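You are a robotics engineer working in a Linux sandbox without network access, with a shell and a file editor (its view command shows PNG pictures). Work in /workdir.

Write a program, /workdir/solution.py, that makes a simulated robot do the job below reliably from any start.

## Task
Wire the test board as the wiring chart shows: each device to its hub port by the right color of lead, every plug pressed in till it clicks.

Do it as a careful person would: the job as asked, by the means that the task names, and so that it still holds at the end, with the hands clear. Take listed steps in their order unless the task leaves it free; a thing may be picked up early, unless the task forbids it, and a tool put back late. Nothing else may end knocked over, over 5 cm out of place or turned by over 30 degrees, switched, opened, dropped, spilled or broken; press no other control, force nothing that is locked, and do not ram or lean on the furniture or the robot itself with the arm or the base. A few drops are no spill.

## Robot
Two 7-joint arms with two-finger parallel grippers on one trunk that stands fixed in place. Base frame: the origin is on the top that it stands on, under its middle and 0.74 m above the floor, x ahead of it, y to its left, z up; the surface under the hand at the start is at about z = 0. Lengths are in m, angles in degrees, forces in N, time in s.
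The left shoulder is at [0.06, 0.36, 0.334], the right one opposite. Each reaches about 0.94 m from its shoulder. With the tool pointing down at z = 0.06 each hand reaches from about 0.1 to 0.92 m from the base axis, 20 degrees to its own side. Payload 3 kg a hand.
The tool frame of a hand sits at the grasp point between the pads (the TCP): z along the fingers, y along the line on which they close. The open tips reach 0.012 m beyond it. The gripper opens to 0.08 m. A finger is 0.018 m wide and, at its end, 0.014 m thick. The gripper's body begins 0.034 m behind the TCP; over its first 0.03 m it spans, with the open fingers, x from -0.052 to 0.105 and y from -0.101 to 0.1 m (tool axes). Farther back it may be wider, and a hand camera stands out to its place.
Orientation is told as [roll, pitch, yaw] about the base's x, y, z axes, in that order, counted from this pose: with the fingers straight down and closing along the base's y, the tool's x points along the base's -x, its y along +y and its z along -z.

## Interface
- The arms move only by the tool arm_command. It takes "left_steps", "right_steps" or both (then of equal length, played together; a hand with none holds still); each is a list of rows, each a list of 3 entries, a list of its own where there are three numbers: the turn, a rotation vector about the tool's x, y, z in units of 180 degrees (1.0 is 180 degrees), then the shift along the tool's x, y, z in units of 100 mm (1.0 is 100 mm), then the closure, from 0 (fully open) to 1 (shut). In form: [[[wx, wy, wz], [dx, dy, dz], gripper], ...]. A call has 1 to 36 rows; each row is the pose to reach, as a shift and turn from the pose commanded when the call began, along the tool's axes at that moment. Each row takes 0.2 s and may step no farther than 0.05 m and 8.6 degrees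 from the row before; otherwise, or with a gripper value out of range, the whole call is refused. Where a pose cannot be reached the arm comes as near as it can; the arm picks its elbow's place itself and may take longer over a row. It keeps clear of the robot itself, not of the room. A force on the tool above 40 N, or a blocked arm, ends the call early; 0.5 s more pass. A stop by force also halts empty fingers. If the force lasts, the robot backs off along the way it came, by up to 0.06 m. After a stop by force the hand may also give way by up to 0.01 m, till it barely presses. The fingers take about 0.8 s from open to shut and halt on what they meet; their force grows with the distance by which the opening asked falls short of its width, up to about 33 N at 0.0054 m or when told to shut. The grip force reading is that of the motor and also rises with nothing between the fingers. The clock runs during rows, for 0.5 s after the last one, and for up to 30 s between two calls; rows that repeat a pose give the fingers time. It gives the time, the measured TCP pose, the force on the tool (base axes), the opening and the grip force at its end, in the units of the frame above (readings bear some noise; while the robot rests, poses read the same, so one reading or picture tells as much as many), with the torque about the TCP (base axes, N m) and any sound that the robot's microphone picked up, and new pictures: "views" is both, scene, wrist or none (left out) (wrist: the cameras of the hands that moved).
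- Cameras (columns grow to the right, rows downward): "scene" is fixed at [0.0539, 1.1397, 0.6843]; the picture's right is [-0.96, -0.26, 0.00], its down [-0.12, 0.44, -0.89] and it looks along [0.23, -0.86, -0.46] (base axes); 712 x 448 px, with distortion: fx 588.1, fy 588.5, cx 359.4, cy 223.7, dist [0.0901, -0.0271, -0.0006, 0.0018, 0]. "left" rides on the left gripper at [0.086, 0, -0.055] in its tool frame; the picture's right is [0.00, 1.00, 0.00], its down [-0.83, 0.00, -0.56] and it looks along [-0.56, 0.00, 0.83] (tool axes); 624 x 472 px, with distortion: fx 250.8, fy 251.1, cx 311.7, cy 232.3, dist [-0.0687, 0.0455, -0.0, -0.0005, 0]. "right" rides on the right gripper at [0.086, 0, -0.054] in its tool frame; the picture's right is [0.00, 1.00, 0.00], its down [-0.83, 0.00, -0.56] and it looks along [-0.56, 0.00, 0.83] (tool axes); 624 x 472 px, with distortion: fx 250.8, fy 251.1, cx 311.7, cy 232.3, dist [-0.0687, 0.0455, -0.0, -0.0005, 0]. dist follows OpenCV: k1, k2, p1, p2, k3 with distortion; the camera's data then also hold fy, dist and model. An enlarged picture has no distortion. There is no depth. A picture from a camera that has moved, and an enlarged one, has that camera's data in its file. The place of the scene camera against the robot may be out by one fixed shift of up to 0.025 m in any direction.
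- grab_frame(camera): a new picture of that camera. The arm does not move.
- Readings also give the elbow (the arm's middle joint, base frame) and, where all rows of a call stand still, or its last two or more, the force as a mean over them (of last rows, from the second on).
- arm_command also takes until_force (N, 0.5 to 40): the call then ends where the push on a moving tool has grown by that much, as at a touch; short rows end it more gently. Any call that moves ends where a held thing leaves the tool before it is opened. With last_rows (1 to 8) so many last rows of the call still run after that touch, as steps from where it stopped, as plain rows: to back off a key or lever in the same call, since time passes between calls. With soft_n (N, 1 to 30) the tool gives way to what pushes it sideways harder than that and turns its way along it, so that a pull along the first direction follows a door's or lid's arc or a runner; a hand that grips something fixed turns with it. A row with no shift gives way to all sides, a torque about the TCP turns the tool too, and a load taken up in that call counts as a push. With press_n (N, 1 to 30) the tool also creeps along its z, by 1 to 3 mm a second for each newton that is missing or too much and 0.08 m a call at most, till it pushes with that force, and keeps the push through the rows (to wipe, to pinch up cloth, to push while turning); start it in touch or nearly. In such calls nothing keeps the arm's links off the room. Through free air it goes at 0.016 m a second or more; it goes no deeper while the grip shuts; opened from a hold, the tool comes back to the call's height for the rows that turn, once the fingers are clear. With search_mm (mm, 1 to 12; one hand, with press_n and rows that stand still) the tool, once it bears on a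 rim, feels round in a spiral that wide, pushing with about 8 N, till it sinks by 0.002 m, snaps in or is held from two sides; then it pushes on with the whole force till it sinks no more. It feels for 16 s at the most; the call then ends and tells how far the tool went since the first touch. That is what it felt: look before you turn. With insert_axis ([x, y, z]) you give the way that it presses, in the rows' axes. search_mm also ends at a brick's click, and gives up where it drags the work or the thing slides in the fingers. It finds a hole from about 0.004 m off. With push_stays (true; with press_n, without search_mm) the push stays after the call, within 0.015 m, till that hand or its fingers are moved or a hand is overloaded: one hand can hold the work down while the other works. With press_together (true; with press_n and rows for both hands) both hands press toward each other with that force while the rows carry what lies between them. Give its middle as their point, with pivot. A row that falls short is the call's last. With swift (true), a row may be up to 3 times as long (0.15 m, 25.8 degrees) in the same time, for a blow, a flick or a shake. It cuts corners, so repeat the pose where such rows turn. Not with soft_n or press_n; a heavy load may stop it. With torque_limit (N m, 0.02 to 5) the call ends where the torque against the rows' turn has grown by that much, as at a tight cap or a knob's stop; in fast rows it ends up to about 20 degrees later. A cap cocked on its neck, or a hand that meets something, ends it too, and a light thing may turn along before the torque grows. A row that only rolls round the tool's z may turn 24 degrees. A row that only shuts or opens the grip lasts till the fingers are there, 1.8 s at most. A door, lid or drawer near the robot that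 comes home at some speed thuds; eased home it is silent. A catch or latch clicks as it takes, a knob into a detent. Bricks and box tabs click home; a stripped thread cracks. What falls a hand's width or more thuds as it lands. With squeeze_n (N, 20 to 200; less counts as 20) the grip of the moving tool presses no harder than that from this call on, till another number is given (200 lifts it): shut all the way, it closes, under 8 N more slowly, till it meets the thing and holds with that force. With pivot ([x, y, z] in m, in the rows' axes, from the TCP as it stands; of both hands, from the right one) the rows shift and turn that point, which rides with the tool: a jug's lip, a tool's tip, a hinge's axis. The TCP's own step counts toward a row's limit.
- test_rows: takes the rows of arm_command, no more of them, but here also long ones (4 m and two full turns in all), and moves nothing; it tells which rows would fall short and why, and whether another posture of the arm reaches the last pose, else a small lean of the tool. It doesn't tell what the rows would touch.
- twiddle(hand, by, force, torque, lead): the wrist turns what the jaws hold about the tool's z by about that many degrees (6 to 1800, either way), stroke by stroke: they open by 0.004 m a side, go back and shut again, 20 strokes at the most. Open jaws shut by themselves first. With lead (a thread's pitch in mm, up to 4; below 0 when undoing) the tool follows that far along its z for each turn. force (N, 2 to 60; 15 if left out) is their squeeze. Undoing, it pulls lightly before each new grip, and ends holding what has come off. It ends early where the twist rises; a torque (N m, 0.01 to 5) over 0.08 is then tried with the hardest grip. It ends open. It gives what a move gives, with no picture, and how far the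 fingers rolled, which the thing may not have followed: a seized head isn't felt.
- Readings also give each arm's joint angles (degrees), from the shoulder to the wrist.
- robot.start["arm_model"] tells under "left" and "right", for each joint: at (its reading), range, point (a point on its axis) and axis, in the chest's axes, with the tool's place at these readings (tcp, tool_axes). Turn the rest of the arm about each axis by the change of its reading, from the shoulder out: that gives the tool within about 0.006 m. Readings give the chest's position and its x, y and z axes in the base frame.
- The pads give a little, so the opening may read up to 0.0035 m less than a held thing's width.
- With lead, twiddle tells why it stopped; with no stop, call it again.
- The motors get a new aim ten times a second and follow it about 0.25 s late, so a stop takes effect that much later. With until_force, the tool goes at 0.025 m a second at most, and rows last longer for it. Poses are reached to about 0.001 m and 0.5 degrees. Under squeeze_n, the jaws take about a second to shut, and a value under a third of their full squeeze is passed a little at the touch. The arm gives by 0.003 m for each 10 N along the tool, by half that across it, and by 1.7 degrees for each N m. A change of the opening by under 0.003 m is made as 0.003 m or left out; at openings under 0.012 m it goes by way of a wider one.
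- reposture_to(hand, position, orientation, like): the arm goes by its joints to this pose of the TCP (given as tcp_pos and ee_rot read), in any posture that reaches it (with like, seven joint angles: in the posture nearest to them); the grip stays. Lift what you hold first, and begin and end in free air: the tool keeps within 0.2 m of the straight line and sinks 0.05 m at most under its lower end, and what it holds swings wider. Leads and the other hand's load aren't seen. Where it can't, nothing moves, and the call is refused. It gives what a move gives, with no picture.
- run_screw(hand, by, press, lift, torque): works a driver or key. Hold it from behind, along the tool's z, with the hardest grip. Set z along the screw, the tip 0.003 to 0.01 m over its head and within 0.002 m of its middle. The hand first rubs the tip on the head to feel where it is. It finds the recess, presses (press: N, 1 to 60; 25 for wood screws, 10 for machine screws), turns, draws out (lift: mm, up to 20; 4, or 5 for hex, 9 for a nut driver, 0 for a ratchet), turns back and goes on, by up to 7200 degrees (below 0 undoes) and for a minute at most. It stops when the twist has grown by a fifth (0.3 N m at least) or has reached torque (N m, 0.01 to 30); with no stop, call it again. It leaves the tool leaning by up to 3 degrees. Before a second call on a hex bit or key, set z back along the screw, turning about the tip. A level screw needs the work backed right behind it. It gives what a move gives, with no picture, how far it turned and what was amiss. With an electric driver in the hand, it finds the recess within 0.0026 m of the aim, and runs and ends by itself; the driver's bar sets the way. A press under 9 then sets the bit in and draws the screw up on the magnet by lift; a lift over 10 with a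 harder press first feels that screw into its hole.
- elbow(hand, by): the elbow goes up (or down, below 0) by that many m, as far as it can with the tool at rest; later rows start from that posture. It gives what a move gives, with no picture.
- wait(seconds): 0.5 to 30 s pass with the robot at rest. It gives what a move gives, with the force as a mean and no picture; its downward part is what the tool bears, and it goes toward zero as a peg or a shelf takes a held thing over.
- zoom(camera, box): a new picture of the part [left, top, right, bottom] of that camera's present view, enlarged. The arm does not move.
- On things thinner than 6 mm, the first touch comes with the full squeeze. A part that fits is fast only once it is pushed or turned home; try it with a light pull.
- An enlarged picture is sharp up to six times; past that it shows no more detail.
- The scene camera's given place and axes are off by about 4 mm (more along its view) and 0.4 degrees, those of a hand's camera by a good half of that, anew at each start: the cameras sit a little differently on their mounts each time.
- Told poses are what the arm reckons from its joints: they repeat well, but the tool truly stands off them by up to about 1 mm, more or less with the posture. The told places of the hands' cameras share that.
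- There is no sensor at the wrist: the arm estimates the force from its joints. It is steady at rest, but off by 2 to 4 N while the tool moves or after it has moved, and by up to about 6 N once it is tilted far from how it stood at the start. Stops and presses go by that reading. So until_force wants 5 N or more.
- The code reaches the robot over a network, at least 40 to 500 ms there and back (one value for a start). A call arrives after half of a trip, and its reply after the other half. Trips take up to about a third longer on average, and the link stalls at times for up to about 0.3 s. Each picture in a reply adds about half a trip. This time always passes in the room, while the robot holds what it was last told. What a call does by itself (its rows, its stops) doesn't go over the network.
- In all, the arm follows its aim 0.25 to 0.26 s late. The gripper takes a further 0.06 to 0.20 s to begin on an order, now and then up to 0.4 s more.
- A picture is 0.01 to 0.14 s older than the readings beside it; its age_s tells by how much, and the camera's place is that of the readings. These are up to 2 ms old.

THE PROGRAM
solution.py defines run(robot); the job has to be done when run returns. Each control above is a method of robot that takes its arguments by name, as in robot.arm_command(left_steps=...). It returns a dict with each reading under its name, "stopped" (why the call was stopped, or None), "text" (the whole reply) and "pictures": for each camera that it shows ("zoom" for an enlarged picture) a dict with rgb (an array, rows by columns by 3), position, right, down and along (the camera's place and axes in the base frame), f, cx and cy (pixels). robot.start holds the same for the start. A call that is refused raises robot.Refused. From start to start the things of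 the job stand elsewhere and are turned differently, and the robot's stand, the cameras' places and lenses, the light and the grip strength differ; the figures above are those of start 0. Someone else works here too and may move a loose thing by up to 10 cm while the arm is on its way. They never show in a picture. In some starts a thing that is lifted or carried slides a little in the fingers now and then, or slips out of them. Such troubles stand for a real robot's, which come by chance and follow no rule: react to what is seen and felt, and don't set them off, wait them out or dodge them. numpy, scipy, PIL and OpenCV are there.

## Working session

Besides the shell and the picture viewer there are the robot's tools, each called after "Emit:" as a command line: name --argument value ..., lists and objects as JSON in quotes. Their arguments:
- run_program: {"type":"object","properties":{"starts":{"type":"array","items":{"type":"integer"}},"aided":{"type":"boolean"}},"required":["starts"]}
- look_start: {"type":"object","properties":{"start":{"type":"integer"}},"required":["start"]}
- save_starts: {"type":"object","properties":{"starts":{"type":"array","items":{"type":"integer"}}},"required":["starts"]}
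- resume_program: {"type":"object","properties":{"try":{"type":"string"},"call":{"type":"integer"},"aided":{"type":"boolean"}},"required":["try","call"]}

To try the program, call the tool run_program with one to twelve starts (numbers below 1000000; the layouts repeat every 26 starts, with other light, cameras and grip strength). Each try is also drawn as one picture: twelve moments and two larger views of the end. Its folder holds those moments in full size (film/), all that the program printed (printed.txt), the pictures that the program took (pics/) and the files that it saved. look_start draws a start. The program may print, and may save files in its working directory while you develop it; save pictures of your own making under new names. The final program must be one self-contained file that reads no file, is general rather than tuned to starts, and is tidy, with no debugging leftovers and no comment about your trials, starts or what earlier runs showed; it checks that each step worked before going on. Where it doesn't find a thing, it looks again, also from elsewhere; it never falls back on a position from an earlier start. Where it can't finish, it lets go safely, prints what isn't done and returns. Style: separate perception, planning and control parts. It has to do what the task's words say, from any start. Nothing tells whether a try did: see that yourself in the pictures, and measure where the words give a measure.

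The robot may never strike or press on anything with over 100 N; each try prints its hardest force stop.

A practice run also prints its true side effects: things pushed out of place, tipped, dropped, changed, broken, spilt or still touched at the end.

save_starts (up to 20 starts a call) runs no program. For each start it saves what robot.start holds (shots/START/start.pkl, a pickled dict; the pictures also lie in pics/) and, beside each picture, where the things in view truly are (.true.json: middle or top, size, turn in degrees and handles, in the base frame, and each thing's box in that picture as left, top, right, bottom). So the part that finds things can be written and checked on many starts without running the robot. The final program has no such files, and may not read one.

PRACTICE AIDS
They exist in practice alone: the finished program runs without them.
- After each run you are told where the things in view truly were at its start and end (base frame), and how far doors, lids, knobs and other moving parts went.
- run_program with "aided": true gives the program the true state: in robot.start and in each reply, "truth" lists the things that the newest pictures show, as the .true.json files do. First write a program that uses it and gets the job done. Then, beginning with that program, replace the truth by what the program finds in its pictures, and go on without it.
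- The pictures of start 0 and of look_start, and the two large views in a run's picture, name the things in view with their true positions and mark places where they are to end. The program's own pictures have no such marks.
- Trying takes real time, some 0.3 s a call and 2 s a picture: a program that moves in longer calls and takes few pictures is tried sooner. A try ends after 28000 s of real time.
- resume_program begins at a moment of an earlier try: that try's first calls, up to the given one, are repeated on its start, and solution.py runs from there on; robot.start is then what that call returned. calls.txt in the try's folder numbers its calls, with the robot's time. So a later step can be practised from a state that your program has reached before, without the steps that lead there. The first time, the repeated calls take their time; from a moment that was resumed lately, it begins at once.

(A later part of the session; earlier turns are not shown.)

```bash
cd /workdir && cat src/d_planning.py
```

```text
# ======================================================================================
# Planning: the arms' kinematics, what is in the way, and the choice of poses and routes
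# ======================================================================================

class Arm:
    """One arm's kinematics, and its shape as balls (x, y, z, radius).  The left arm mirrors the right one."""

    # Per joint (modified Denavit-Hartenberg): length, offset, twist.
    LINKS = ((0, 0.333, 0), (0, 0, -90), (0, 0.316, 90), (0.0825, 0, 90), (-0.0825, 0.384, -90), (0, 0, 90), (0.088, 0, 90))
    FOOT = np.array([[0, 0, 0.02, 0.078], [0, 0, 0.09, 0.07], [0, 0, 0.16, 0.062], [0, 0, 0.23, 0.062],
                     [-0.07, 0.03, 0.03, 0.075], [-0.07, -0.03, 0.03, 0.075]])
    KEEP_OUT = balls(np.outer(np.arange(0, 0.26, 0.03), UP), 0.106)  # the robot keeps the other arm out of this
    # Per ball: the frame that it rides on (7 is the tool's), its place there and its radius.
    UPPER_ARM = ((0, 0, -0.07, 0, 0.06), (0, 0, 0, 0, 0.065), (1, 0, 0, 0.07, 0.06), (1, 0, -0.1, 0, 0.06),
                 (1, 0, -0.17, 0, 0.06), (2, 0, 0, -0.08, 0.06), (2, 0.08, 0.05, 0, 0.06), (3, 0, 0, 0.05, 0.06))
    FOREARM = ((3, -0.08, 0.08, 0, 0.06), (4, 0, 0, -0.23, 0.06), (4, 0, 0.05, -0.17, 0.05), (4, 0, 0.085, -0.09, 0.035))
    WRIST = ((4, 0, 0.075, 0, 0.055), (5, 0, 0, 0.005, 0.055), (5, 0.088, 0.03, 0, 0.05), (5, 0.088, -0.02, 0, 0.05),
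             (6, 0, 0, 0.075, 0.048), (6, 0.05, 0.05, 0.085, 0.028))
    CAMERA = (0.093, 0, -0.065, 0.019)
    HAND = (tuple((7, 0, y, z, 0.029) for y in np.linspace(-0.076, 0.076, 6) for z in (-0.061, -0.08))
            + ((7, -0.036, 0, -0.05, 0.019), (7, -0.036, 0, -0.072, 0.019), (7, 0.05, 0, -0.095, 0.017), (7, *CAMERA)))
    SHAPE = np.array(UPPER_ARM + FOREARM + WRIST + HAND)
    NEAR_SHOULDER, FROM_WRIST = len(UPPER_ARM), len(UPPER_ARM + FOREARM)

    def __init__(self, hand, start):
        model = start["arm_model"][hand]
        mirror = 1 if hand == "right" else -1
        self.signs = np.array([mirror, 1, mirror, -1, mirror, -1, mirror])
        self.zeros = np.array([0, 0, 0, 0, 0, 180, 45 * mirror])
        self.low, self.high = np.array(model["range"], float).T
        self.base = np.add(start["chest position"], model["point"][0]) - self.LINKS[0][1] * UP
        self.flange = pose_of(turn(UP, 180 - 45 * mirror), 0.207 * UP)
        self.foot, self.keep_out = self.FOOT + np.append(self.base, 0), self.KEEP_OUT + np.append(self.base, 0)
        self.centres = self.SHAPE[:, 1:4] * np.where(np.isin(self.SHAPE[:, :1], (1, 3, 5)), [1, 1, mirror], [1, mirror, 1])

    def frames(self, joints):
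        """The frames of the seven joints and of the tool, for each row of joint angles."""
        angles = np.radians(np.atleast_2d(joints) * self.signs + self.zeros)
        frame, frames = pose_of(np.eye(3), self.base), []
        for (length, offset, twist), cos, sin in zip(self.LINKS, np.cos(angles).T, np.sin(angles).T):
            spin = np.tile(np.eye(4), (len(angles), 1, 1))
            spin[:, 0, 0], spin[:, 0, 1], spin[:, 1, 0], spin[:, 1, 1], spin[:, 2, 3] = cos, -sin, sin, cos, offset
            cos, sin = np.cos(np.radians(twist)), np.sin(np.radians(twist))
            frame = frame @ np.array([[1, 0, 0, length], [0, cos, -sin, 0], [0, sin, cos, 0], [0, 0, 0, 1]]) @ spin
            frames.append(frame)
        return np.stack(frames + [frame @ self.flange], axis=1)

    def tool(self, joints):
        poses = self.frames(joints)[:, 7]
        return poses if np.ndim(joints) == 2 else poses[0]

    def balls(self, joints):
        frames = self.frames(joints)[:, self.SHAPE[:, 0].astype(int)]
        centres = np.einsum("nkij,kj->nki", frames[..., :3, :3], self.centres) + frames[..., :3, 3]
        return np.concatenate([centres, np.broadcast_to(self.SHAPE[:, 4:], (*centres.shape[:2], 1))], axis=-1)

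    def sweep(self, start, goal, stride=0.025, degrees=6):
        """The tool's poses, a stride apart, while the joints go evenly from start to goal."""
        poses = self.tool(np.linspace(start, goal, 11))
        steps = [pose_step(a, b) for a, b in zip(poses, poses[1:])]
        most = max(max(np.degrees(np.linalg.norm(spin)) / degrees, np.linalg.norm(shift) / stride) for spin, shift in steps)
        return self.tool(np.linspace(start, goal, int(10 * most) + 2))[1:]

    def solve(self, poses, seeds, rounds=25):
        """Joint angles for tool poses, with joint 3 kept as in the seed; and which are reached."""
        joints, free = np.array(seeds, float), [0, 1, 3, 4, 5, 6]
        for _ in range(rounds):
            frames = self.frames(joints)
            tool = frames[:, 7]
            spin = Rotation.from_matrix(poses[:, :3, :3] @ tool[:, :3, :3].swapaxes(1, 2)).as_rotvec()
            error = np.hstack([poses[:, :3, 3] - tool[:, :3, 3], 0.3 * spin])
            axes = frames[:, free][..., :3, 2] * self.signs[free, None]
            levers = tool[:, None, :3, 3] - frames[:, free][..., :3, 3]
            slopes = np.concatenate([np.cross(axes, levers), 0.3 * axes], axis=2)
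            step = np.linalg.solve(slopes @ slopes.swapaxes(1, 2) + 1e-4 * np.eye(6), slopes @ error[..., None])[..., 0]
            joints[:, free] += np.degrees(step) / np.maximum(np.abs(step).max(axis=1, keepdims=True) / 0.4, 1)
            joints = np.clip(joints, self.low + 3, self.high - 3)
        return joints, np.linalg.norm(error, axis=1) < 0.0005

    def postures(self, poses, swivels=(0,)):
        """Elbow-up postures that reach the poses: the index of each one's pose, and its joints."""
        index, swivel, wrap = (grid.ravel() for grid in np.meshgrid(np.arange(len(poses)), swivels, (-90, 90)))
        poses = np.asarray(poses)[index]
        outward = poses[:, :3, 3] - 0.2 * poses[:, :3, 2] - self.base
        seeds = np.tile([0.0, 10, 0, 120, 0, 50, 0], (len(index), 1))
        seeds[:, 0] = self.signs[0] * np.degrees(np.arctan2(outward[:, 1], outward[:, 0])) - swivel
        seeds[:, 2] = swivel
        twist = Rotation.from_matrix(self.tool(seeds)[:, :3, :3].swapaxes(1, 2) @ poses[:, :3, :3]).as_quat()
        roll = self.signs[6] * 2 * np.degrees(np.arctan2(twist[:, 2], twist[:, 3]))
        middle = (self.low[6] + self.high[6]) / 2 + wrap / 3
        seeds[:, 6] = np.clip((roll - middle + 180) % 360 - 180 + middle, self.low[6] + 5, self.high[6] - 5)
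        _, distinct = np.unique(np.column_stack([index, np.round(seeds)]), axis=0, return_index=True)
        joints, reached = self.solve(poses[distinct], seeds[distinct])
        return index[distinct][reached], joints[reached]

    def strain(self, joints):
        """A cost that grows near the joints' limits and with a folded or stretched arm."""
        room = np.minimum(joints - self.low, self.high - joints)
        elbow, wrist = joints[..., 3], joints[..., 5]
        return (np.sum(np.maximum(1 - room / 22, 0) ** 2, axis=-1) * 3 + np.maximum((elbow - 148) / 10, 0) ** 2
                + np.maximum((50 - elbow) / 20, 0) ** 2 + np.maximum((15 - wrist) / 12, 0) ** 2
                + np.abs(joints[..., 2]) / 100 + (joints[..., 4] / 130) ** 2)


def finger_balls(opening):
    return np.array([[0, side * (opening / 2 + out), z, radius] for side in (-1, 1) for out, z, radius in
                     ((0.007, 0.003, 0.009), (0.009, -0.010, 0.0105), (0.012, -0.024, 0.0125))])


def jaw_box(opening):
    """The space that the fingers' ends pass through as they shut, in tool axes."""
    return (-0.009, -opening / 2 - 0.014, -0.03), (0.009, opening / 2 + 0.014, 0.012)


def carried(poses, shape):
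    """Balls given in tool axes, for each of the tool's poses."""
    centres = shape[:, :3] @ poses[:, :3, :3].swapaxes(1, 2) + poses[:, None, :3, 3]
    return np.concatenate([centres, np.broadcast_to(shape[:, 3:], (len(poses), len(shape), 1))], axis=-1)


def gap_between(a, b):
    """The least distance between two sets of balls."""
    if a.shape[-2] == 0 or b.shape[-2] == 0:
        return np.full(a.shape[:-2], np.inf)
    p, q = a[..., :3], b[..., :3]
    squares = np.sum(p * p, -1)[..., None] + np.sum(q * q, -1)[..., None, :] - 2 * p @ q.swapaxes(-1, -2)
    return np.min(np.sqrt(np.maximum(squares, 0)) - a[..., 3:] - b[..., None, :, 3], axis=(-1, -2))


def box_distance(points, boxes, rounded=False):
    """The distance to the nearest of the boxes, or of the upright cylinders that fit into them."""
    low, high = np.moveaxis(np.array(boxes), 1, 0)
    offsets = np.abs(points[..., None, :] - (low + high) / 2)
    if rounded:
        offsets[..., 0], offsets[..., 1] = np.linalg.norm(offsets[..., :2], axis=-1), 0
    outside = offsets - (high - low) / 2
    return np.min(np.linalg.norm(np.maximum(outside, 0), axis=-1) + np.minimum(outside.max(axis=-1), 0), axis=-1)


class Bench:
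    """What is known of the bench and of the things on it."""

    WALL = 0.77
    TOP = ((-0.05, -0.63), (0.74, 0.63))  # y is counted from the board, which is fixed amid the bench
    POST = np.array([[0.03, 0, 0.02, 0.052], [0.03, 0, 0.1, 0.05], [0.02, 0, 0.19, 0.04], [0.0, 0, 0.27, 0.04],
                     [-0.03, 0, 0.35, 0.04], [-0.05, 0, 0.43, 0.04], [-0.07, 0, 0.51, 0.04]])

    def __init__(self):
        self.board = None
        self.chart = None
        self.bins = np.zeros((0, 3))
        self.seated = {}  # hole -> colour
        self.attempts = []  # the grasps and insertions that were tried so far
        self.loose = {colour: [] for colour in LEAD_HUES}
        self.cables = {colour: np.zeros((0, 3)) for colour in LEAD_HUES}

    def forget(self, colour):
        self.loose[colour], self.cables[colour] = [], np.zeros((0, 3))

    def seated_plug(self, hole):
        return Plug(self.board.holes[hole] - PIN_LENGTH * UP, -UP)

    def cable_exit(self, hole):
        return self.seated_plug(hole).at(PLUG_LENGTH)

    def inside_edges(self, points):
        """How far points lie inside the edges of the bench top."""
        points = points[..., :2] - [0, self.board.middle[1]]
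        return np.minimum(points - self.TOP[0], self.TOP[1] - points).min(axis=-1)

    def has_room_for(self, points):
        """Whether points lie over the bench top, and not where the bins stand."""
        on_top = self.inside_edges(points) > 0
        return on_top & (gap_between(balls(flat(points), 0)[:, None], balls(flat(self.bins), 0)) > 0.02).reshape(on_top.shape)

    def height_under(self, points):
        """The height of the table, or of the board, under each of the points."""
        local = unplace(self.board.pose, points)[..., None, :2]
        low, high = np.moveaxis(np.array(Board.BLOCKS), 1, 0)
        over = np.all((local >= low[:, :2]) & (local <= high[:, :2]), axis=-1)
        return np.max(over * (high[:, 2] + Board.FACE_HEIGHT), axis=-1)

    def arch(self, holes):
        """Balls around where the cable of a lead between two holes stands."""
        a, b = (self.cable_exit(hole) for hole in holes)
        return balls(a + np.outer((0.05, 0.5, 0.95), b - a) + 0.025 * UP, 0.04)

    def arches(self):
        """The same for all finished leads."""
        ends = [[hole for hole in self.seated if self.seated[hole] == colour] for colour in LEAD_HUES]
        return np.vstack([np.zeros((0, 4))] + [self.arch(holes) for holes in ends if len(holes) == 2])

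    def holes_at_risk(self, wire, wires):
        """How many holes of the other wires lie where this one's cable may come down: beside its middle."""
        ends = self.board.holes[self.board.holes_of(wire)]
        dips = ends.mean(axis=0) + np.outer([-0.04, 0.04], np.cross(UP, unit(ends[1] - ends[0])))
        return sum(np.linalg.norm(dips - self.board.holes[hole], axis=1).min() < 0.022
                   for other in wires if other is not wire for hole in self.board.holes_of(other))

    def clearance(self, shape):
        """The least distance from each set of balls to anything firm, the table aside."""
        points, radii = shape[..., :3], shape[..., 3]
        distances = [self.WALL - points[..., 0]]
        if self.board is not None:
            local = unplace(self.board.pose, points)
            distances += [box_distance(local, Board.BLOCKS), box_distance(local, Board.KNOBS, rounded=True)]
        if self.chart is not None:
            x, y, z = np.moveaxis(unplace(self.chart.pose, points), -1, 0)
            outside = np.stack([(Chart.LEAN * z - Chart.HALF_DEPTH - x) / np.hypot(1, Chart.LEAN),
                                np.abs(y) - Chart.HALF_WIDTH, z - Chart.HEIGHT])
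            distances.append(np.maximum(outside.max(axis=0), np.linalg.norm(np.maximum(outside[:2], 0), axis=0) - 1e-3))
        firm = np.vstack([self.POST, balls(self.bins, 0.025)] + [self.seated_plug(hole).balls() for hole in self.seated])
        return np.minimum(np.min(np.min(distances, axis=0) - radii, axis=-1), gap_between(shape, firm))
```

```bash
cd /workdir && cat -n src/e_planner.py | head -270 | cut -c3-
```

```text
   1	
   2	
   3	OPEN, WIDE, NARROW = 0.074, 0.036, 0.024  # openings of the fingers
   4	NUT_GRIP, BODY_GRIP = 0.011, 0.035  # how far behind its tip the two hands hold a plug
   5	PICK_STANDOFF, TAKE_STANDOFF, HOLE_STANDOFF = 0.12, 0.07, 0.06
   6	WATCHING = pose_of(turn([0, 1, 0], 20), [-0.075, 0.0, -0.04])  # from the pose for a catch to a level view of the plug
   7	TETHER = 0.22  # how far a hand may take a plug from the cable exit of its mate
   8	PARKED = np.array([-47.0, -40, 0, 120, 0, 100, -45])
   9	SWAP_COST = 7  # of passing a lead to the other hand first, in the units of Reach.cost
  10	DRAG_COST = 14  # of drawing it to a better place first
  11	UNPLUG_COST = 7  # of drawing its seated plug out again
  12	DRAG_HEIGHT = 0.012
  13	UPRIGHT = Plug(BODY_GRIP * UP, UP)  # the two ways to hold a plug, in tool axes
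  14	BY_NUT = Plug(NUT_GRIP * SIDEWAYS + 0.003 * UP, SIDEWAYS)
  15	
  16	
  17	@dataclass
  18	class Reach:
  19	    """A way for an arm to reach a pose; it goes the last stretch straight, from `ready`."""
  20	    hand: str
  21	    pose: np.ndarray
  22	    joints: np.ndarray
  23	    ready: np.ndarray
  24	    cost: float
  25	    choice: int  # which of the poses on offer it is
  26	    opening: float
  27	
  28	
  29	@dataclass
  30	class Escort:
  31	    """A way to bring a plug down while the other hand minds its mate, which it caught hanging."""
  32	    cost: float
  33	    catching: Reach
  34	    path: np.ndarray  # postures, from the one for the catch on
  35	    end: Reach
  36	
  37	
  38	@dataclass
  39	class Load:
  40	    """What a hand carries: a plug in tool axes, with the rest of its lead hanging or tied."""
  41	    plug: Plug
  42	    hanging: bool = False
  43	    anchor: np.ndarray = None
  44	
  45	    @property
  46	    def tail_side(self):
  47	        """Toward which side of the tool's x the cable leaves the hand."""
  48	        return 1 if self.plug.axis[0] < -0.3 else -1
  49	
  50	    def hanging_nut(self, poses):
  51	        """Where the nut of the other plug hangs, for one tool pose or for several."""
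  52	        rotation, position = poses[..., :3, :3], poses[..., :3, 3]
  53	        bend = angle_between(rotation @ self.plug.axis, UP)[..., None] / 180
  54	        drop = CABLE_LENGTH + PLUG_LENGTH - NUT_GRIP - 0.043 * bend ** 1.5
  55	        return position + rotation @ self.plug.at(PLUG_LENGTH) + 0.04 * bend * self.tail_side * flat(rotation[..., 0]) - drop * UP
  56	
  57	    def balls(self, poses):
  58	        """Balls around the rest of the lead, for each of the tool's poses."""
  59	        ends = self.hanging_nut(poses) if self.hanging else np.tile(self.anchor, (len(poses), 1))
  60	        rears = poses[:, :3, 3] + poses[:, :3, :3] @ self.plug.at(PLUG_LENGTH)
  61	        centres = rears[:, None] + np.array([0.35, 0.55, 0.77, 1.0])[:, None] * (ends - rears)[:, None]
  62	        return np.concatenate([centres, np.full((*centres.shape[:2], 1), 0.025)], axis=-1)
  63	
  64	
  65	def is_held_by_nut(held):
  66	    """Whether a plug lies across the fingers with its body free for the other hand."""
  67	    return -35 < np.degrees(np.arctan2(held.axis[2], held.axis[0])) < 22 and 0.003 < held.tip @ held.axis < 0.0215
  68	
  69	
  70	def is_held_upright(held):
  71	    """Whether a plug points along the fingers and stands out far enough to be pressed in."""
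  72	    return angle_between(held.axis, UP) < 22 and 0.026 < held.tip @ held.axis < 0.046
  73	
  74	
  75	def has_free_nut(held):
  76	    """Whether a plug stands out far enough from the fingers for the other hand to take it by its nut."""
  77	    return angle_between(held.axis, UP) < 40 and held.tip @ held.axis > 0.028
  78	
  79	
  80	def taking_pose(plug, giver_pose):
  81	    """Where a hand must be to take a plug over from behind, with its camera toward the giver."""
  82	    fingers = giver_pose[:3, 2]
  83	    along = unit(plug.axis - max(plug.axis @ fingers - 0.05, 0) * fingers)
  84	    grip = max(BODY_GRIP, (plug.tip - giver_pose[:3, 3]) @ plug.axis + 0.0225)
  85	    return pose_of(axes_from(along, -fingers), plug.at(grip))
  86	
  87	
  88	def nut_pose(plug, holder_pose):
  89	    """Where a hand must be to take a plug by its nut from a hand that holds it upright."""
  90	    fingers = -holder_pose[:3, 0]
  91	    grip = min(NUT_GRIP, (plug.tip - holder_pose[:3, 3]) @ plug.axis - 0.0225)
  92	    return pose_of(axes_from(fingers, plug.axis), plug.at(grip) - 0.003 * fingers)
  93	
  94	
  95	def pose_for(held, plug, side):
  96	    """The tool pose that brings a held plug to a place, with the tool's x toward `side`."""
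  97	    rotation = axes_from(plug.axis, side) @ axes_from(held.axis, [1, 0, 0]).T
  98	    return pose_of(rotation, plug.tip - rotation @ held.tip)
  99	
 100	
 101	def sideways_twirl(sightings, yaws, catching_pose):
 102	    """Which of the yaws makes a hanging plug lean sideways to the catching hand, from how it hung at other yaws."""
 103	    side, facing = catching_pose[:3, 1], catching_pose[:3, 2]
 104	    slopes = [plug.axis @ side / -plug.axis[2] for plug in sightings.values()]
 105	    lean = np.linalg.lstsq([side @ turn(UP, yaw) for yaw in sightings], slopes, rcond=0.1)[0]
 106	    dev_note("lean", lean, slopes)  # DEV
 107	    return min(yaws, key=lambda yaw: abs(facing @ turn(UP, yaw) @ lean + 0.05) + abs(yaw) / 1000)
 108	
 109	
 110	def hooking_cost(pose, arches):
 111	    """A cost for a pose in which the hand's camera may get under a cable and pull its plug out."""
 112	    camera = carried(pose[None], np.array([Arm.CAMERA]))
 113	    return 10 * np.clip(0.8 - gap_between(camera, arches)[0] / 0.025, 0, 1) * (camera[0, 0, 2] < 0.11)
 114	
 115	
 116	def parting(plugs, spot, shifts):
 117	    """How far apart a lead's plugs end up when its cable is drawn from a spot: the nearer one runs ahead."""
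 118	    near, far = (flat(extreme(plugs, key=lambda plug: np.linalg.norm(plug.middle - spot)).middle) for extreme in (min, max))
 119	    lead = np.clip(0.15 - np.linalg.norm(near - spot), 0, 0.04)
 120	    return np.linalg.norm(near - far) + lead * unit(shifts) @ unit(near - far)
 121	
 122	
 123	def trailed(point, start, ends):
 124	    """Where a point of a lying lead comes to rest when the lead is drawn from start to each of the ends."""
 125	    slack = np.minimum(np.linalg.norm(point - ends, axis=1), 1.1 * np.linalg.norm(point - start))
 126	    return ends + slack[:, None] * unit(point - ends)
 127	
 128	
 129	class Planner:
 130	    def __init__(self, start, bench):
 131	        self.arms = {hand: Arm(hand, start) for hand in HANDS}
 132	        self.bench = bench
 133	
 134	    def shape(self, hand, joints, opening=WIDE):
 135	        arm, joints = self.arms[hand], np.atleast_2d(joints)
 136	        return np.concatenate([arm.balls(joints), carried(arm.tool(joints), finger_balls(opening))], axis=1)
 137	
 138	    def clearance(self, hand, joints, other_joints=PARKED, opening=WIDE, load=None):
 139	        """For each posture, how far the arm and its load keep from the bench and the robot."""
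 140	        arm, other = self.arms[hand], self.arms[OTHER[hand]]
 141	        shape, tool = self.shape(hand, joints, opening), arm.tool(joints)
 142	        robot = np.vstack([other.foot, other.keep_out, self.shape(OTHER[hand], other_joints)[0]])
 143	        gaps = [np.min((shape[..., 2] - shape[..., 3])[:, :len(Arm.SHAPE)], axis=1)]
 144	        if load is not None:
 145	            shape = np.concatenate([shape, carried(tool, load.plug.balls())], axis=1)
 146	        if load is not None and load.hanging:
 147	            lead = load.balls(tool)
 148	            gaps += [gap_between(lead, self.bench.arches()) + 0.01, lead[:, -1, 2] - 0.03]
 149	            shape = np.concatenate([shape, lead], axis=1)
 150	        outer = shape[:, Arm.FROM_WRIST:]
 151	        gaps += [self.bench.clearance(shape[:, 3:]), gap_between(shape[:, 3:], robot), gap_between(outer, arm.foot),
 152	                 gap_between(outer, shape[:, :Arm.NEAR_SHOULDER])]
 153	        return np.min(gaps, axis=0)
 154	
 155	    def reaches(self, hand, poses, costs, standoff=0.0, least=0.02, opening=WIDE, load=None, swivels=(0,), other=PARKED):
 156	        """The ways to reach any of the poses, the best first.
 157	
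 158	        Each begins at the standoff: a distance back along the tool, or a pose in the tool's axes.
 159	        """
 160	        arm, poses = self.arms[hand], np.reshape(poses, (-1, 4, 4))
 161	        index, joints = arm.postures(poses, swivels)
 162	        if len(index) == 0:
 163	            return []
 164	        ready, reached = arm.solve(poses[index] @ (standoff if np.ndim(standoff) else backed_off(np.eye(4), standoff)), joints, 8)
 165	        near, far = (self.clearance(hand, posture, other, opening, load) for posture in (joints, ready))
 166	        cost = (np.broadcast_to(costs, len(poses))[index] + np.maximum(arm.strain(joints), arm.strain(ready))
 167	                + 2 * np.maximum(1 - (np.minimum(near, far) - least) / 0.015, 0) ** 2)
 168	        usable = reached & (np.minimum(near, far) >= least) & (np.abs(ready - joints).max(axis=1) < 45)
 169	        return [Reach(hand, poses[index[i]], joints[i], ready[i], cost[i], index[i], opening) for i in np.argsort(cost) if usable[i]]
 170	
 171	    def route(self, hand, start, goal, other_joints, load=None, other_load=None):
 172	        """Postures that lead from start to goal when the joints go evenly from each to the next."""
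 173	        arm, cables = self.arms[hand], self.bench.arches()
 174	        if other_load is not None:
 175	            cables = np.vstack([cables, other_load.balls(self.arms[OTHER[hand]].tool(other_joints[None]))[0]])
 176	        shares = np.linspace(0, 1, 33)[:, None]
 177	        even, swell = start + shares * (goal - start), np.sin(np.pi * shares)
 178	        ends = arm.tool(even[[0, -1]])[:, :3, 3]
 179	        least = min(0.015, self.clearance(hand, even[[0, -1]], other_joints, load=load).min() - 0.004)
 180	
 181	        def cost(path):
 182	            tool = arm.tool(path)[:, :3, 3]
 183	            gaps = self.clearance(hand, path, other_joints, load=load)
 184	            stretch = np.zeros(len(path)) if load is None or load.anchor is None else np.linalg.norm(tool - load.anchor, axis=1)
 185	            if (gaps.min() < least or stretch.max() > max(TETHER, stretch[0], stretch[-1]) + 0.01
 186	                    or tool[:, 2].min() < min(0.1, ends[:, 2].min() - 0.005) or np.abs(tool[:, 1]).max() > 0.68):
 187	                return np.inf
 188	            brushes = gap_between(self.shape(hand, path)[:, Arm.NEAR_SHOULDER:], cables)
 189	            return (np.linalg.norm(np.diff(tool, axis=0), axis=1).sum() + np.abs(np.diff(path, axis=0)).max(axis=1).sum() / 500
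 190	                    + 3 * np.mean(np.maximum(1 - gaps / 0.05, 0) ** 2) + np.mean(np.maximum(0.5 - brushes / 0.04, 0)))
 191	
 192	        paths = [even]
 193	        for bulge in product((0, 0.08), (0,), (0, 0.06, 0.14)):
 194	            poses = arm.tool(even)
 195	            poses[:, :3, 3] = ends[0] + shares * (ends[1] - ends[0]) + swell * bulge
 196	            path, reached = arm.solve(poses, even, 10)
 197	            if reached[1:-1].all() and np.abs(np.diff(path, axis=0)).max() < 20:
 198	                paths.append(np.vstack([start, path[1:-1], goal]))
 199	        costs = [cost(path) for path in paths]
 200	        dice = np.random.default_rng(0)
 201	        while len(paths) < 300 and (np.isinf(min(costs)) or 10 < len(paths) < 40):
 202	            detour = dice.normal(0, 8 + len(paths) / 10, 7) * [1, 1, 0.5, 1, 1, 1, 1] * swell ** dice.uniform(0.6, 1.4)
 203	            paths.append(np.clip(even + detour, np.minimum(arm.low + 3, even), np.maximum(arm.high - 3, even)))
 204	            costs.append(cost(paths[-1]))
 205	        if np.isinf(min(costs)):
 206	            raise Trouble(f"no clear route for the {hand} arm")
 207	        path = paths[int(np.argmin(costs))]
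 208	        return self.corners(hand, path, np.clip(0.4 * self.clearance(hand, path, other_joints, load=load), 0.004, 0.05 if load is None else 0.02))
 209	
 210	    def corners(self, hand, path, leeway):
 211	        """As few of a path's postures as keep the arm within the leeway of that path."""
 212	        arm, kept = self.arms[hand], [0]
 213	        centres, tool = arm.balls(path)[..., :3], arm.tool(path)[:, :3, 3]
 214	        while kept[-1] < len(path) - 1:
 215	            first = kept[-1]
 216	            for last in range(len(path) - 1, first, -1):
 217	                part, count = slice(first, last + 1), last - first + 1
 218	                off = np.linalg.norm(arm.balls(np.linspace(path[first], path[last], count))[..., :3] - centres[part], axis=2)
 219	                bow = np.linalg.norm(np.linspace(tool[first], tool[last], count) - tool[part], axis=1).max()
 220	                sag = min(tool[first, 2], tool[last, 2]) - tool[part, 2].min()
 221	                if np.all(off.max(axis=1) <= leeway[part]) and bow < 0.12 and sag < 0.02:
 222	                    break
 223	            kept.append(last)
 224	        return path[kept[1:]]
 225	
 226	    def pinch(self, rotation, point, openings, obstacles, cables):
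 227	        """The best way for fingers turned like this to shut on a point: cost, pose and opening."""
 228	        options = [(np.inf, None, None)]
 229	        for opening, aside, cost in openings:
 230	            swept = box_grid([-0.01, -opening / 2 - 0.015, 0.012], [0.01, opening / 2 + 0.015, 0.012], 0.007)
 231	            pose = pose_of(rotation, point + aside * rotation[:, 1] - 0.006 * rotation[:, 2])
 232	            tips = place(pose, swept)
 233	            lack = np.max(self.bench.height_under(tips) + 0.0015 - tips[:, 2])
 234	            snags = gap_between(balls(place(pose, swept * [0.6, 0.85, 0.5]), 0.005), cables) < 0
 235	            pose = shifted(pose, max(lack + 0.003 * snags, 0) * UP)
 236	            fingers, depth = carried(pose[None], finger_balls(opening)), unplace(pose, point)[2]
 237	            room = np.min(box_distance(unplace(pose, obstacles[:, :3]), [jaw_box(opening)]) - obstacles[:, 3], initial=1)
 238	            if room > -0.001 and depth < 0.0115 and self.bench.clearance(fingers)[0] > 0.001:
 239	                options.append((cost + 4 * snags + max(1 - room / 0.004, 0) * 2 + max(depth - 0.008, 0) * 500, pose, opening))
 240	            if options[-1][0] < 0.5:
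 241	                break
 242	        return min(options, key=lambda option: option[0])
 243	
 244	    def grasps(self, hand, plug, any_way=False):
 245	        """Ways to pick a plug up by its nut, the best first.  With any_way, by its body and from all sides."""
 246	        bench = self.bench
 247	        obstacles = np.vstack([np.zeros((0, 4))] + [other.balls() for plugs in bench.loose.values() for other in plugs
 248	                                                    if np.linalg.norm(other.middle - plug.middle) > 0.01])
 249	        cables = np.vstack(list(bench.cables.values()))
 250	        cables = balls(cables[np.linalg.norm(cables - plug.middle, axis=1) < 0.08], CABLE_RADIUS)
 251	        point, dip = plug.at(BODY_MIDDLE if any_way else NUT_GRIP), angle_between(plug.axis, UP) - 90
 252	        skews = np.add.outer((0, 180), (0, -25, 25, -50, 50)).ravel() if any_way else (0, -14, 14, -28, 28, -42, 42)
 253	        turns = []
 254	        for skew, lean, roll in product(skews, (0, 11, 22, 33, -6, -14), (0, -8, 8)):
 255	            pitch = dip * np.cos(np.radians(skew)) - lean
 256	            cost = (pitch / (20 if pitch < 0 or any_way else 6)) ** 2 + abs((skew + 90) % 180 - 90) / 7 + abs(roll) / 8
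 257	            cost += 5 * (skew > 90)  # held like that, it has to be laid down again
 258	            if -30 < pitch < 17:
 259	                rotation = axes_from(-UP, turn(UP, skew) @ plug.axis) @ turn([0, 1, 0], -lean) @ turn(SIDEWAYS, roll)
 260	                turns.append((cost, np.radians(skew), rotation))
 261	        turns.sort(key=lambda option: option[0])
 262	        found = []
 263	        for first in range(0, len(turns), 16):
 264	            if found and found[0].cost < turns[first][0]:
 265	                break
 266	            options = []
 267	            for cost, skew, rotation in turns[first:first + 16]:
 268	                extra = 2 * (0.009 * abs(np.tan(skew)) + PLUG_RADIUS / abs(np.cos(skew)) - PLUG_RADIUS)
 269	                openings = [(WIDE + extra, 0, 0)] + [(NARROW + extra, aside, 0.5 + 200 * abs(aside)) for aside in (0, 0.003, -0.003)]
 270	                more, pose, opening = self.pinch(rotation, point, openings, obstacles, cables)
```

```bash
cd /workdir && cat src/e_planner.py | tail -n +271
```

```text
                if pose is not None:
                    more += self.bad_luck(hand, pose, 11) + hooking_cost(pose, bench.arches())
                    options.append((cost + more, pose, opening))
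            if options:
                costs, poses, openings = zip(*options)
                found += [replace(reach, opening=openings[reach.choice]) for reach in
                          self.reaches(hand, poses, costs, PICK_STANDOFF, 0.001, 2 * PLUG_RADIUS, swivels=(0, -30, 30))]
                found.sort(key=lambda reach: reach.cost)
        return found

    def bad_luck(self, hand, pose, degrees):
        """A cost for poses that were tried before, and more of it within so many degrees of them."""
        steps = [pose_step(tried.pose, pose) for tried in self.bench.attempts if tried.hand == hand]
        return sum(2 + 3 * (np.degrees(np.linalg.norm(spin)) < degrees) for spin, shift in steps if np.linalg.norm(shift) < 0.015)

    def lifts(self, hand, joints, load):
        """Postures in which a lead that was picked up hangs free."""
        pose = self.arms[hand].tool(joints)
        inward = unit(flat(self.bench.board.middle - pose[:3, 3]))
        steps = list(product((0, 0.06, 0.12, 0.2), (0, 0.06, 0.12), (0.41, 0.47, 0.55)))
        poses = [pose_of(pose[:3, :3], flat(pose[:3, 3]) + inward * a + [b, 0, z]) for a, b, z in steps]
        found = self.reaches(hand, poses, [10 * (a + b + z) for a, b, z in steps], load=load, swivels=(joints[2],))
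        return [reach for reach in found if abs(reach.joints[6] - joints[6]) < 100]

    def handovers(self, giver, start, load):
        """Pairs of reaches that bring the two hands together in a V, the best first."""
        taker, board = OTHER[giver], self.bench.board
        across = np.array([0.0, 1.0 if taker == "left" else -1.0, 0.0])
        if load.anchor is None:
            places = [np.array(place_) for place_ in product((0.32, 0.4), (-0.06, 0.0, 0.06), (0.48, 0.57))]
        else:
            aims = product((0.0, 0.3, 0.6), (-0.35, 0.0, 0.35), (1.0,))
            places = [load.anchor + (TETHER - 0.015) * unit(aim) for aim in aims]
        poses, costs = [], []
        for position, swing, lean, slope in product(places, (-25, 0, 25), (0, 18, 36), (32, 45, 58)):
            frame = turn(UP, swing) @ turn([0, 1, 0], lean)
            axis = frame @ (-np.cos(np.radians(slope)) * across - np.sin(np.radians(slope)) * UP)
            fingers = axes_from(axis, frame @ -UP)
            rotation = fingers @ axes_from(load.plug.axis, UP).T
            pose = pose_of(rotation, position)
            hang = -UP if load.anchor is None else unit(load.anchor - place(pose, load.plug.at(PLUG_LENGTH + 0.03)))
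            poses.append(pose)
            costs.append((fingers[:, 1] @ hang / 0.25) ** 2 + max(hang @ axis - 0.75, 0) * 6
                         + np.linalg.norm(position - board.middle) * 2)
        givings = self.reaches(giver, poses, costs, TAKE_STANDOFF, 0.025, load=load)
        givings = sorted(givings, key=lambda reach: reach.cost + np.abs(reach.joints - start).max() / 200)[:150]
        takings = [taking_pose(load.plug.placed(giving.pose), giving.pose) for giving in givings]
        pairs = []
        for taking in self.reaches(taker, takings, 0.0, TAKE_STANDOFF, 0.025) if takings else []:
            giving = givings[taking.choice]
            a, b = self.shape(giver, giving.joints), self.shape(taker, taking.joints)
            gap = min(gap_between(a[:, :-len(Arm.HAND) - 6], b)[0], gap_between(a, b[:, :-len(Arm.HAND) - 6])[0])
            brush = gap_between(np.concatenate([a, b], axis=1), self.bench.arches())[0]
            if gap > 0.02:
                pairs.append((giving.cost + taking.cost + max(1 - brush / 0.03, 0), giving, taking))
        return [pair[1:] for pair in sorted(pairs, key=lambda pair: pair[0])]

    def hand_backs(self, giver, taker_start, load):
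        """Pairs of reaches for a handover the other way round: from an upright grip to one on the nut."""
        return [pair[::-1] for pair in self.handovers(OTHER[giver], taker_start, replace(load, plug=BY_NUT))]

    def insertions(self, hand, hole, toward, held=UPRIGHT, standoff=HOLE_STANDOFF):
        """Ways to have a held plug in a hole with its cable leaving about `toward` a point."""
        seat = self.bench.seated_plug(hole)
        sides = [heading(self.bench.board.yaw + yaw) for yaw in range(0, 360, 15)]
        turns = np.array([0.0 if toward is None else angle_between(-side, flat(toward - seat.tip)) for side in sides])
        poses = np.array([pose_for(held, seat, side) for side in sides])
        costs = (turns / 22) ** 2 + [2 * self.bad_luck(hand, pose, 40) for pose in poses]
        return self.reaches(hand, poses[turns < 115], costs[turns < 115], standoff, 0.002, NARROW)

    def sweep(self, hand, joints, hole, seat, held, cable):
        """Level shifts from a hole between which a held pin can push a cable off it; None if there are none."""
        arm, options = self.arms[hand], []
        distances = np.linalg.norm(cable, axis=1)
        near = cable[distances < max(distances.min(), 0.0045) + 0.005]
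        for yaw, back, on in product(range(0, 360, 20), (0.008, 0.012, 0.016), (0.008, 0.014, 0.02)):
            way = heading(self.bench.board.yaw + yaw)
            free = np.linalg.norm(cable + back * way, axis=1).min()
            swept = np.mean((np.abs(near @ np.cross(UP, way)) < 0.005) & (near @ way > -back))
            options.append((8 * max(1 - free / 0.008, 0) ** 2 - swept - 60 * on - 40 * back - 80 * np.mean(near @ way), -back * way, on * way))
        options = sorted(options, key=lambda option: option[0])
        poses = np.array([shifted(seat, shift + (PIN_LENGTH + 0.002) * UP) for _, *shifts in options for shift in shifts])
        postures, reached = arm.solve(poses, np.tile(joints, (len(poses), 1)))
        body = carried(poses, held.balls()[1:])
        room = np.minimum(self.clearance(hand, postures, opening=0.014), self.bench.clearance(body))
        usable = (reached & (room > 0.002)).reshape(-1, 2).all(axis=1)
        return next((option[1:] for option, good in zip(options, usable) if good), None)

    def retreat(self, hand, joints, other_joints):
        """A pose to which an empty hand can back off from where it is close to something, or None."""
        arm, pose = self.arms[hand], self.arms[hand].tool(joints)
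        near_hand = gap_between(self.shape(hand, joints), self.shape(OTHER[hand], other_joints)[0])[0] < 0.06
        if not near_hand and pose[2, 3] > 0.25:
            return None
        poses = np.array([backed_off(pose, 0.07), backed_off(pose, 0.04), shifted(pose, 0.06 * UP)])
        postures, reached = arm.solve(poses, np.tile(joints, (len(poses), 1)))
        room = self.clearance(hand, np.vstack([joints, postures]), other_joints)
        return next((pose for pose, good in zip(poses, reached & (room[1:] > min(room[0], 0.01))) if good), None)

    def catchings(self, hand, beside):
        """Ways to take a hanging plug by its nut, a little above and to one side of a point."""
        outward = -90 if hand == "right" else 90
        options = list(product(outward + np.arange(-90, 91, 15), (-40, -20, 0, 20, 40), (0.13, 0.155)))
        poses = [pose_of(axes_from(-heading(yaw + skew), -UP), beside + 0.13 * heading(yaw) + rise * UP) for yaw, skew, rise in options]
        costs = [(skew / 40) ** 2 + 20 * (rise - 0.13) for _, skew, rise in options]
        found = self.reaches(hand, poses, costs, WATCHING, 0.012, OPEN, swivels=(0, -30, 30))
        for reach in found:
            brush = gap_between(self.shape(hand, [reach.joints, reach.ready]), self.bench.arches()).min()
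            reach.cost += max(-brush / 0.015, 0)
        return sorted(found, key=lambda reach: reach.cost)

    def escort(self, ends, held):
        """The best way to one of these reaches, all for the same spot, with a lead that hangs."""
        if not ends:
            return None
        hand, spot, load = ends[0].hand, ends[0].pose[:3, 3], Load(held)
        arm, best = self.arms[hand], None
        pairs = [(catching.cost + end.cost + (off / 30) ** 2, catching, end)
                 for catching, end in product(self.catchings(OTHER[hand], spot)[:60], ends)
                 if (off := angle_between(flat(catching.pose[:3, 3] - spot), load.tail_side * end.pose[:3, 0])) < 50]
        for cost, catching, end in sorted(pairs, key=lambda pair: pair[0])[:60]:
            if best is not None and cost > best.cost:
                break
            last = backed_off(end.pose, HOLE_STANDOFF)
            lift = catching.pose[:3, 3] - load.hanging_nut(last)
            poses = np.array([shifted(last, lift * [aside, aside, up]) for aside, up in ((1, 1), (0.3, 0.8), (0, 0.55), (0, 0.3))])
            path, reached = arm.solve(poses, np.tile(end.ready, (len(poses), 1)))
            path = np.vstack([path, end.ready])
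            if not reached.all() or np.abs(np.diff(path, axis=0)).max() > 50:
                continue
            shapes = self.shape(hand, np.vstack([path, end.joints]))
            room = min(*(gap_between(shapes, other).min() for other in self.shape(OTHER[hand], [catching.joints, catching.ready])),
                       self.clearance(hand, path, catching.joints).min() + 0.01)
            cost += arm.strain(path).max() / 2 + 2 * max(1 - room / 0.05, 0)
            if room > 0.025 and (best is None or cost < best.cost):
                best = Escort(cost, catching, path, end)
        return best

    def twirls(self, escort):
        """The postures in which an escort's hanging lead is turned about the vertical, by the angle of that turn."""
        hand, start, spot = escort.end.hand, escort.path[0], escort.catching.pose[:3, 3]
        arm, yaws = self.arms[hand], np.arange(-100, 101, 10)
        poses = np.array([pose_of(turn(UP, yaw), spot) @ shifted(arm.tool(start), -spot) for yaw in yaws])
        postures, reached = arm.solve(poses, np.tile(start, (len(yaws), 1)))
        usable = reached & (self.clearance(hand, postures, escort.catching.ready) > 0.015)
        return dict(zip(yaws[usable], postures[usable]))

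    def swap(self, hand, held):
        """An escort that ends in free air, so that the lead can be left to the other hand."""
        escorts = []
        for y in (-0.06, 0.0, 0.06):
            poses = [pose_of(axes_from(-UP, heading(yaw)), [0.3, y, 0.28]) for yaw in range(0, 360, 15)]
            escorts.append(self.escort(self.reaches(hand, poses, 0.0, HOLE_STANDOFF), held))
        return min(filter(None, escorts), key=lambda escort: escort.cost, default=None)

    def wiring(self, hand, holes, seated_hole=None, held=UPRIGHT):
        """What it costs a hand to fill a lead's open holes, the one to begin with, and its escort or insertion."""
        options = [(np.inf, None, None)]
        if seated_hole is not None:
            insertions = self.insertions(hand, holes[0], self.bench.cable_exit(seated_hole), held)
            options += [(insertion.cost, holes[0], insertion) for insertion in insertions]
        else:
            for first, second in (holes, holes[::-1]):
                later = self.insertions(hand, second, self.bench.cable_exit(first))
                escort = self.escort(self.insertions(hand, first, None, held), held) if later else None
                options += [(escort.cost + later[0].cost, first, escort)] if escort else []
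        return min(options, key=lambda option: option[0])

    def crowding(self, points, colour=None):
        """A cost for leaving plugs of a lead at these points, where they may be hard to pick up again."""
        bench, spots = self.bench, balls(flat(points) + 0.01 * UP, 0)[:, None]
        leads = balls(np.vstack([cable for other, cable in bench.cables.items() if other != colour]), 0)
        bases = balls([arm.base for arm in self.arms.values()], 0)
        lacks = (90 * (0.09 - bench.clearance(spots)), 100 * (0.06 - gap_between(spots, leads)), 100 * (0.3 - gap_between(spots, bases)),
                 150 * (0.14 - bench.inside_edges(points)), 150 * (points[:, 0] - 0.56))
        return np.maximum(lacks, 0).sum(axis=0) + 20 * ~bench.has_room_for(points)

    def layings(self, hand, load, spots, extra_cost):
        """Ways to put a held plug down on any of the spots, the best first.

        `extra_cost` is a function of where the tool would be and of the direction in which the cable leaves it.
        """
        pitch = np.degrees(np.arctan2(load.plug.axis[2], abs(load.plug.axis[0])))
        tilt = turn([0, 1, 0], np.clip(-load.tail_side * pitch, -15, 15))
        height = max(0.018, 0.009 + np.max(load.plug.at(np.array([0, PLUG_LENGTH])) @ tilt[2]))
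        poses = np.array([pose_of(axes_from(-UP, heading(yaw)) @ tilt, spot + height * UP)
                          for spot in spots for yaw in range(0, 360, 30)])
        spots, tails = poses[:, :3, 3], load.tail_side * unit(flat(poses[:, :3, 0]))
        camera = balls(spots - 0.09 * tails + 0.05 * UP, 0.02)[:, None]  # of a hand that picks the plug up again
        costs = self.crowding(spots) + 4 * np.maximum(1 - self.bench.clearance(camera) / 0.03, 0) + extra_cost(spots, tails)
        best = np.argsort(costs)[:250]
        return self.reaches(hand, poses[best], [costs[i] + self.bad_luck(hand, poses[i], 40) for i in best], 0.1, 0.004, OPEN)

    def laying(self, hand, load):
        """A posture from which to lower a held lead onto a free spot, and the reach for that spot."""
        def room_for_rest(spots, tails):
            rest = [spots + behind * tails + aside * np.cross(UP, tails)
                    for behind, aside in ((0.1, -0.08), (0.1, 0.0), (0.1, 0.08), (0.19, 0.0))]
            return 2 * np.abs(spots[:, 1]) + sum(self.crowding(points) for points in rest) / 3

        def facing_mate(spots, tails):
            return 100 * spots[:, 2] + (angle_between(tails, flat(load.anchor - spots)) / 35) ** 2

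        if not load.hanging:
            spots = [flat(load.anchor) + distance * heading(yaw) + rise * UP
                     for distance, yaw, rise in product((0.13, 0.17, 0.2), range(0, 360, 20), (0.0, 0.05))]
            return next(((reach.ready, reach) for reach in self.layings(hand, load, spots, facing_mate)), (None, None))
        spots = list(product((0.13, 0.16, 0.3, 0.36, 0.42, 0.48), np.arange(-0.48, 0.49, 0.04), (0.0,)))
        for reach in self.layings(hand, load, spots, room_for_rest):
            tail = load.tail_side * unit(flat(reach.pose[:3, 0]))
            above, reached = self.arms[hand].solve(shifted(reach.pose, 0.15 * tail + 0.39 * UP)[None], [reach.ready])
            if reached[0] and self.clearance(hand, above, load=load)[0] > 0.015:
                return above[0], reach
        return None, None

    def cable_pinches(self, hand, colour):
        """Ways to pinch a lead's cable where it lies straight and by itself on the table."""
        cable, poses, costs = self.bench.cables[colour], [], []
        for plug in self.bench.loose[colour]:
            cable = cable[np.linalg.norm(cable - plug.middle, axis=1) < CABLE_LENGTH]
        things = np.vstack([balls(points, 0) for other, points in self.bench.cables.items() if other != colour]
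                           + [plug.balls() for plugs in self.bench.loose.values() for plug in plugs])
        for point in cable[np.unique(np.round(cable / 0.025), axis=0, return_index=True)[1]]:
            near = cable[np.linalg.norm(cable - point, axis=1) < 0.018]
            middle = near.mean(axis=0)
            _, sizes, axes = np.linalg.svd(near - middle)
            along, aside = np.abs((cable - middle) @ axes[:2].T).T
            is_alone = not np.any((along < 0.012) & (aside > 0.009) & (aside < 0.028)) and gap_between(balls(middle, 0), things) > 0.03
            if len(near) < 7 or sizes[1] > 0.4 * sizes[0] or not is_alone:
                continue
            for skew, flip, lean in product((0, -30, 30), (0, 180), (0, -15, 15, -30, 30)):
                rotation = axes_from(-UP, turn(UP, skew + flip) @ axes[0]) @ turn([0, 1, 0], lean)
                poses.append(pose_of(rotation, flat(middle) + 0.001 * UP - rotation @ [-0.009 * np.sign(lean), 0, 0.012]))
                costs.append(abs(skew) / 20 + (lean / 20) ** 2 + self.bad_luck(hand, poses[-1], 11)
                             + hooking_cost(poses[-1], self.bench.arches()))
        return self.reaches(hand, poses, costs, PICK_STANDOFF, 0.004, swivels=(0, -30, 30)) if poses else []

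    def drags(self, colour):
        """Ways to draw a lead into the open, the best first: a pinch of its cable and the pose at which to let go."""
        shifts = np.array([length * heading(yaw) for length, yaw in product(np.arange(0.12, 0.4, 0.045), range(0, 360, 12))])
        options = []
        for hand in HANDS if self.bench.loose[colour] else []:
            arm = self.arms[hand]
            for pinching in self.cable_pinches(hand, colour)[:24:2]:
                start = shifted(pinching.pose, DRAG_HEIGHT * UP)
                ends = flat(start[:3, 3]) + shifts
                plugs = [trailed(plug.middle, start[:3, 3], ends) for plug in self.bench.loose[colour]]
                crowdings = np.array([self.crowding(plug, colour) for plug in plugs])
                costs = (pinching.cost / 2 + 5 * np.linalg.norm(shifts, axis=1) + self.crowding(ends, colour) / 3 + crowdings.min(axis=0)
                         + crowdings.max(axis=0) / 4 + 200 * np.maximum(0.055 - parting(self.bench.loose[colour], start[:3, 3], shifts), 0))
                for i in np.argsort(costs)[:6]:
                    poses = np.array([shifted(start, share * shifts[i]) for share in np.linspace(0, 1, 9)])
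                    path, reached = arm.solve(np.vstack([poses, [backed_off(poses[-1], PICK_STANDOFF)]]), [pinching.joints] * 10)
                    if reached.all() and self.clearance(hand, path).min() > 0.004:
                        options.append((costs[i], pinching, poses[-1]))
        return [option[1:] for option in sorted(options, key=lambda option: option[0])]
```

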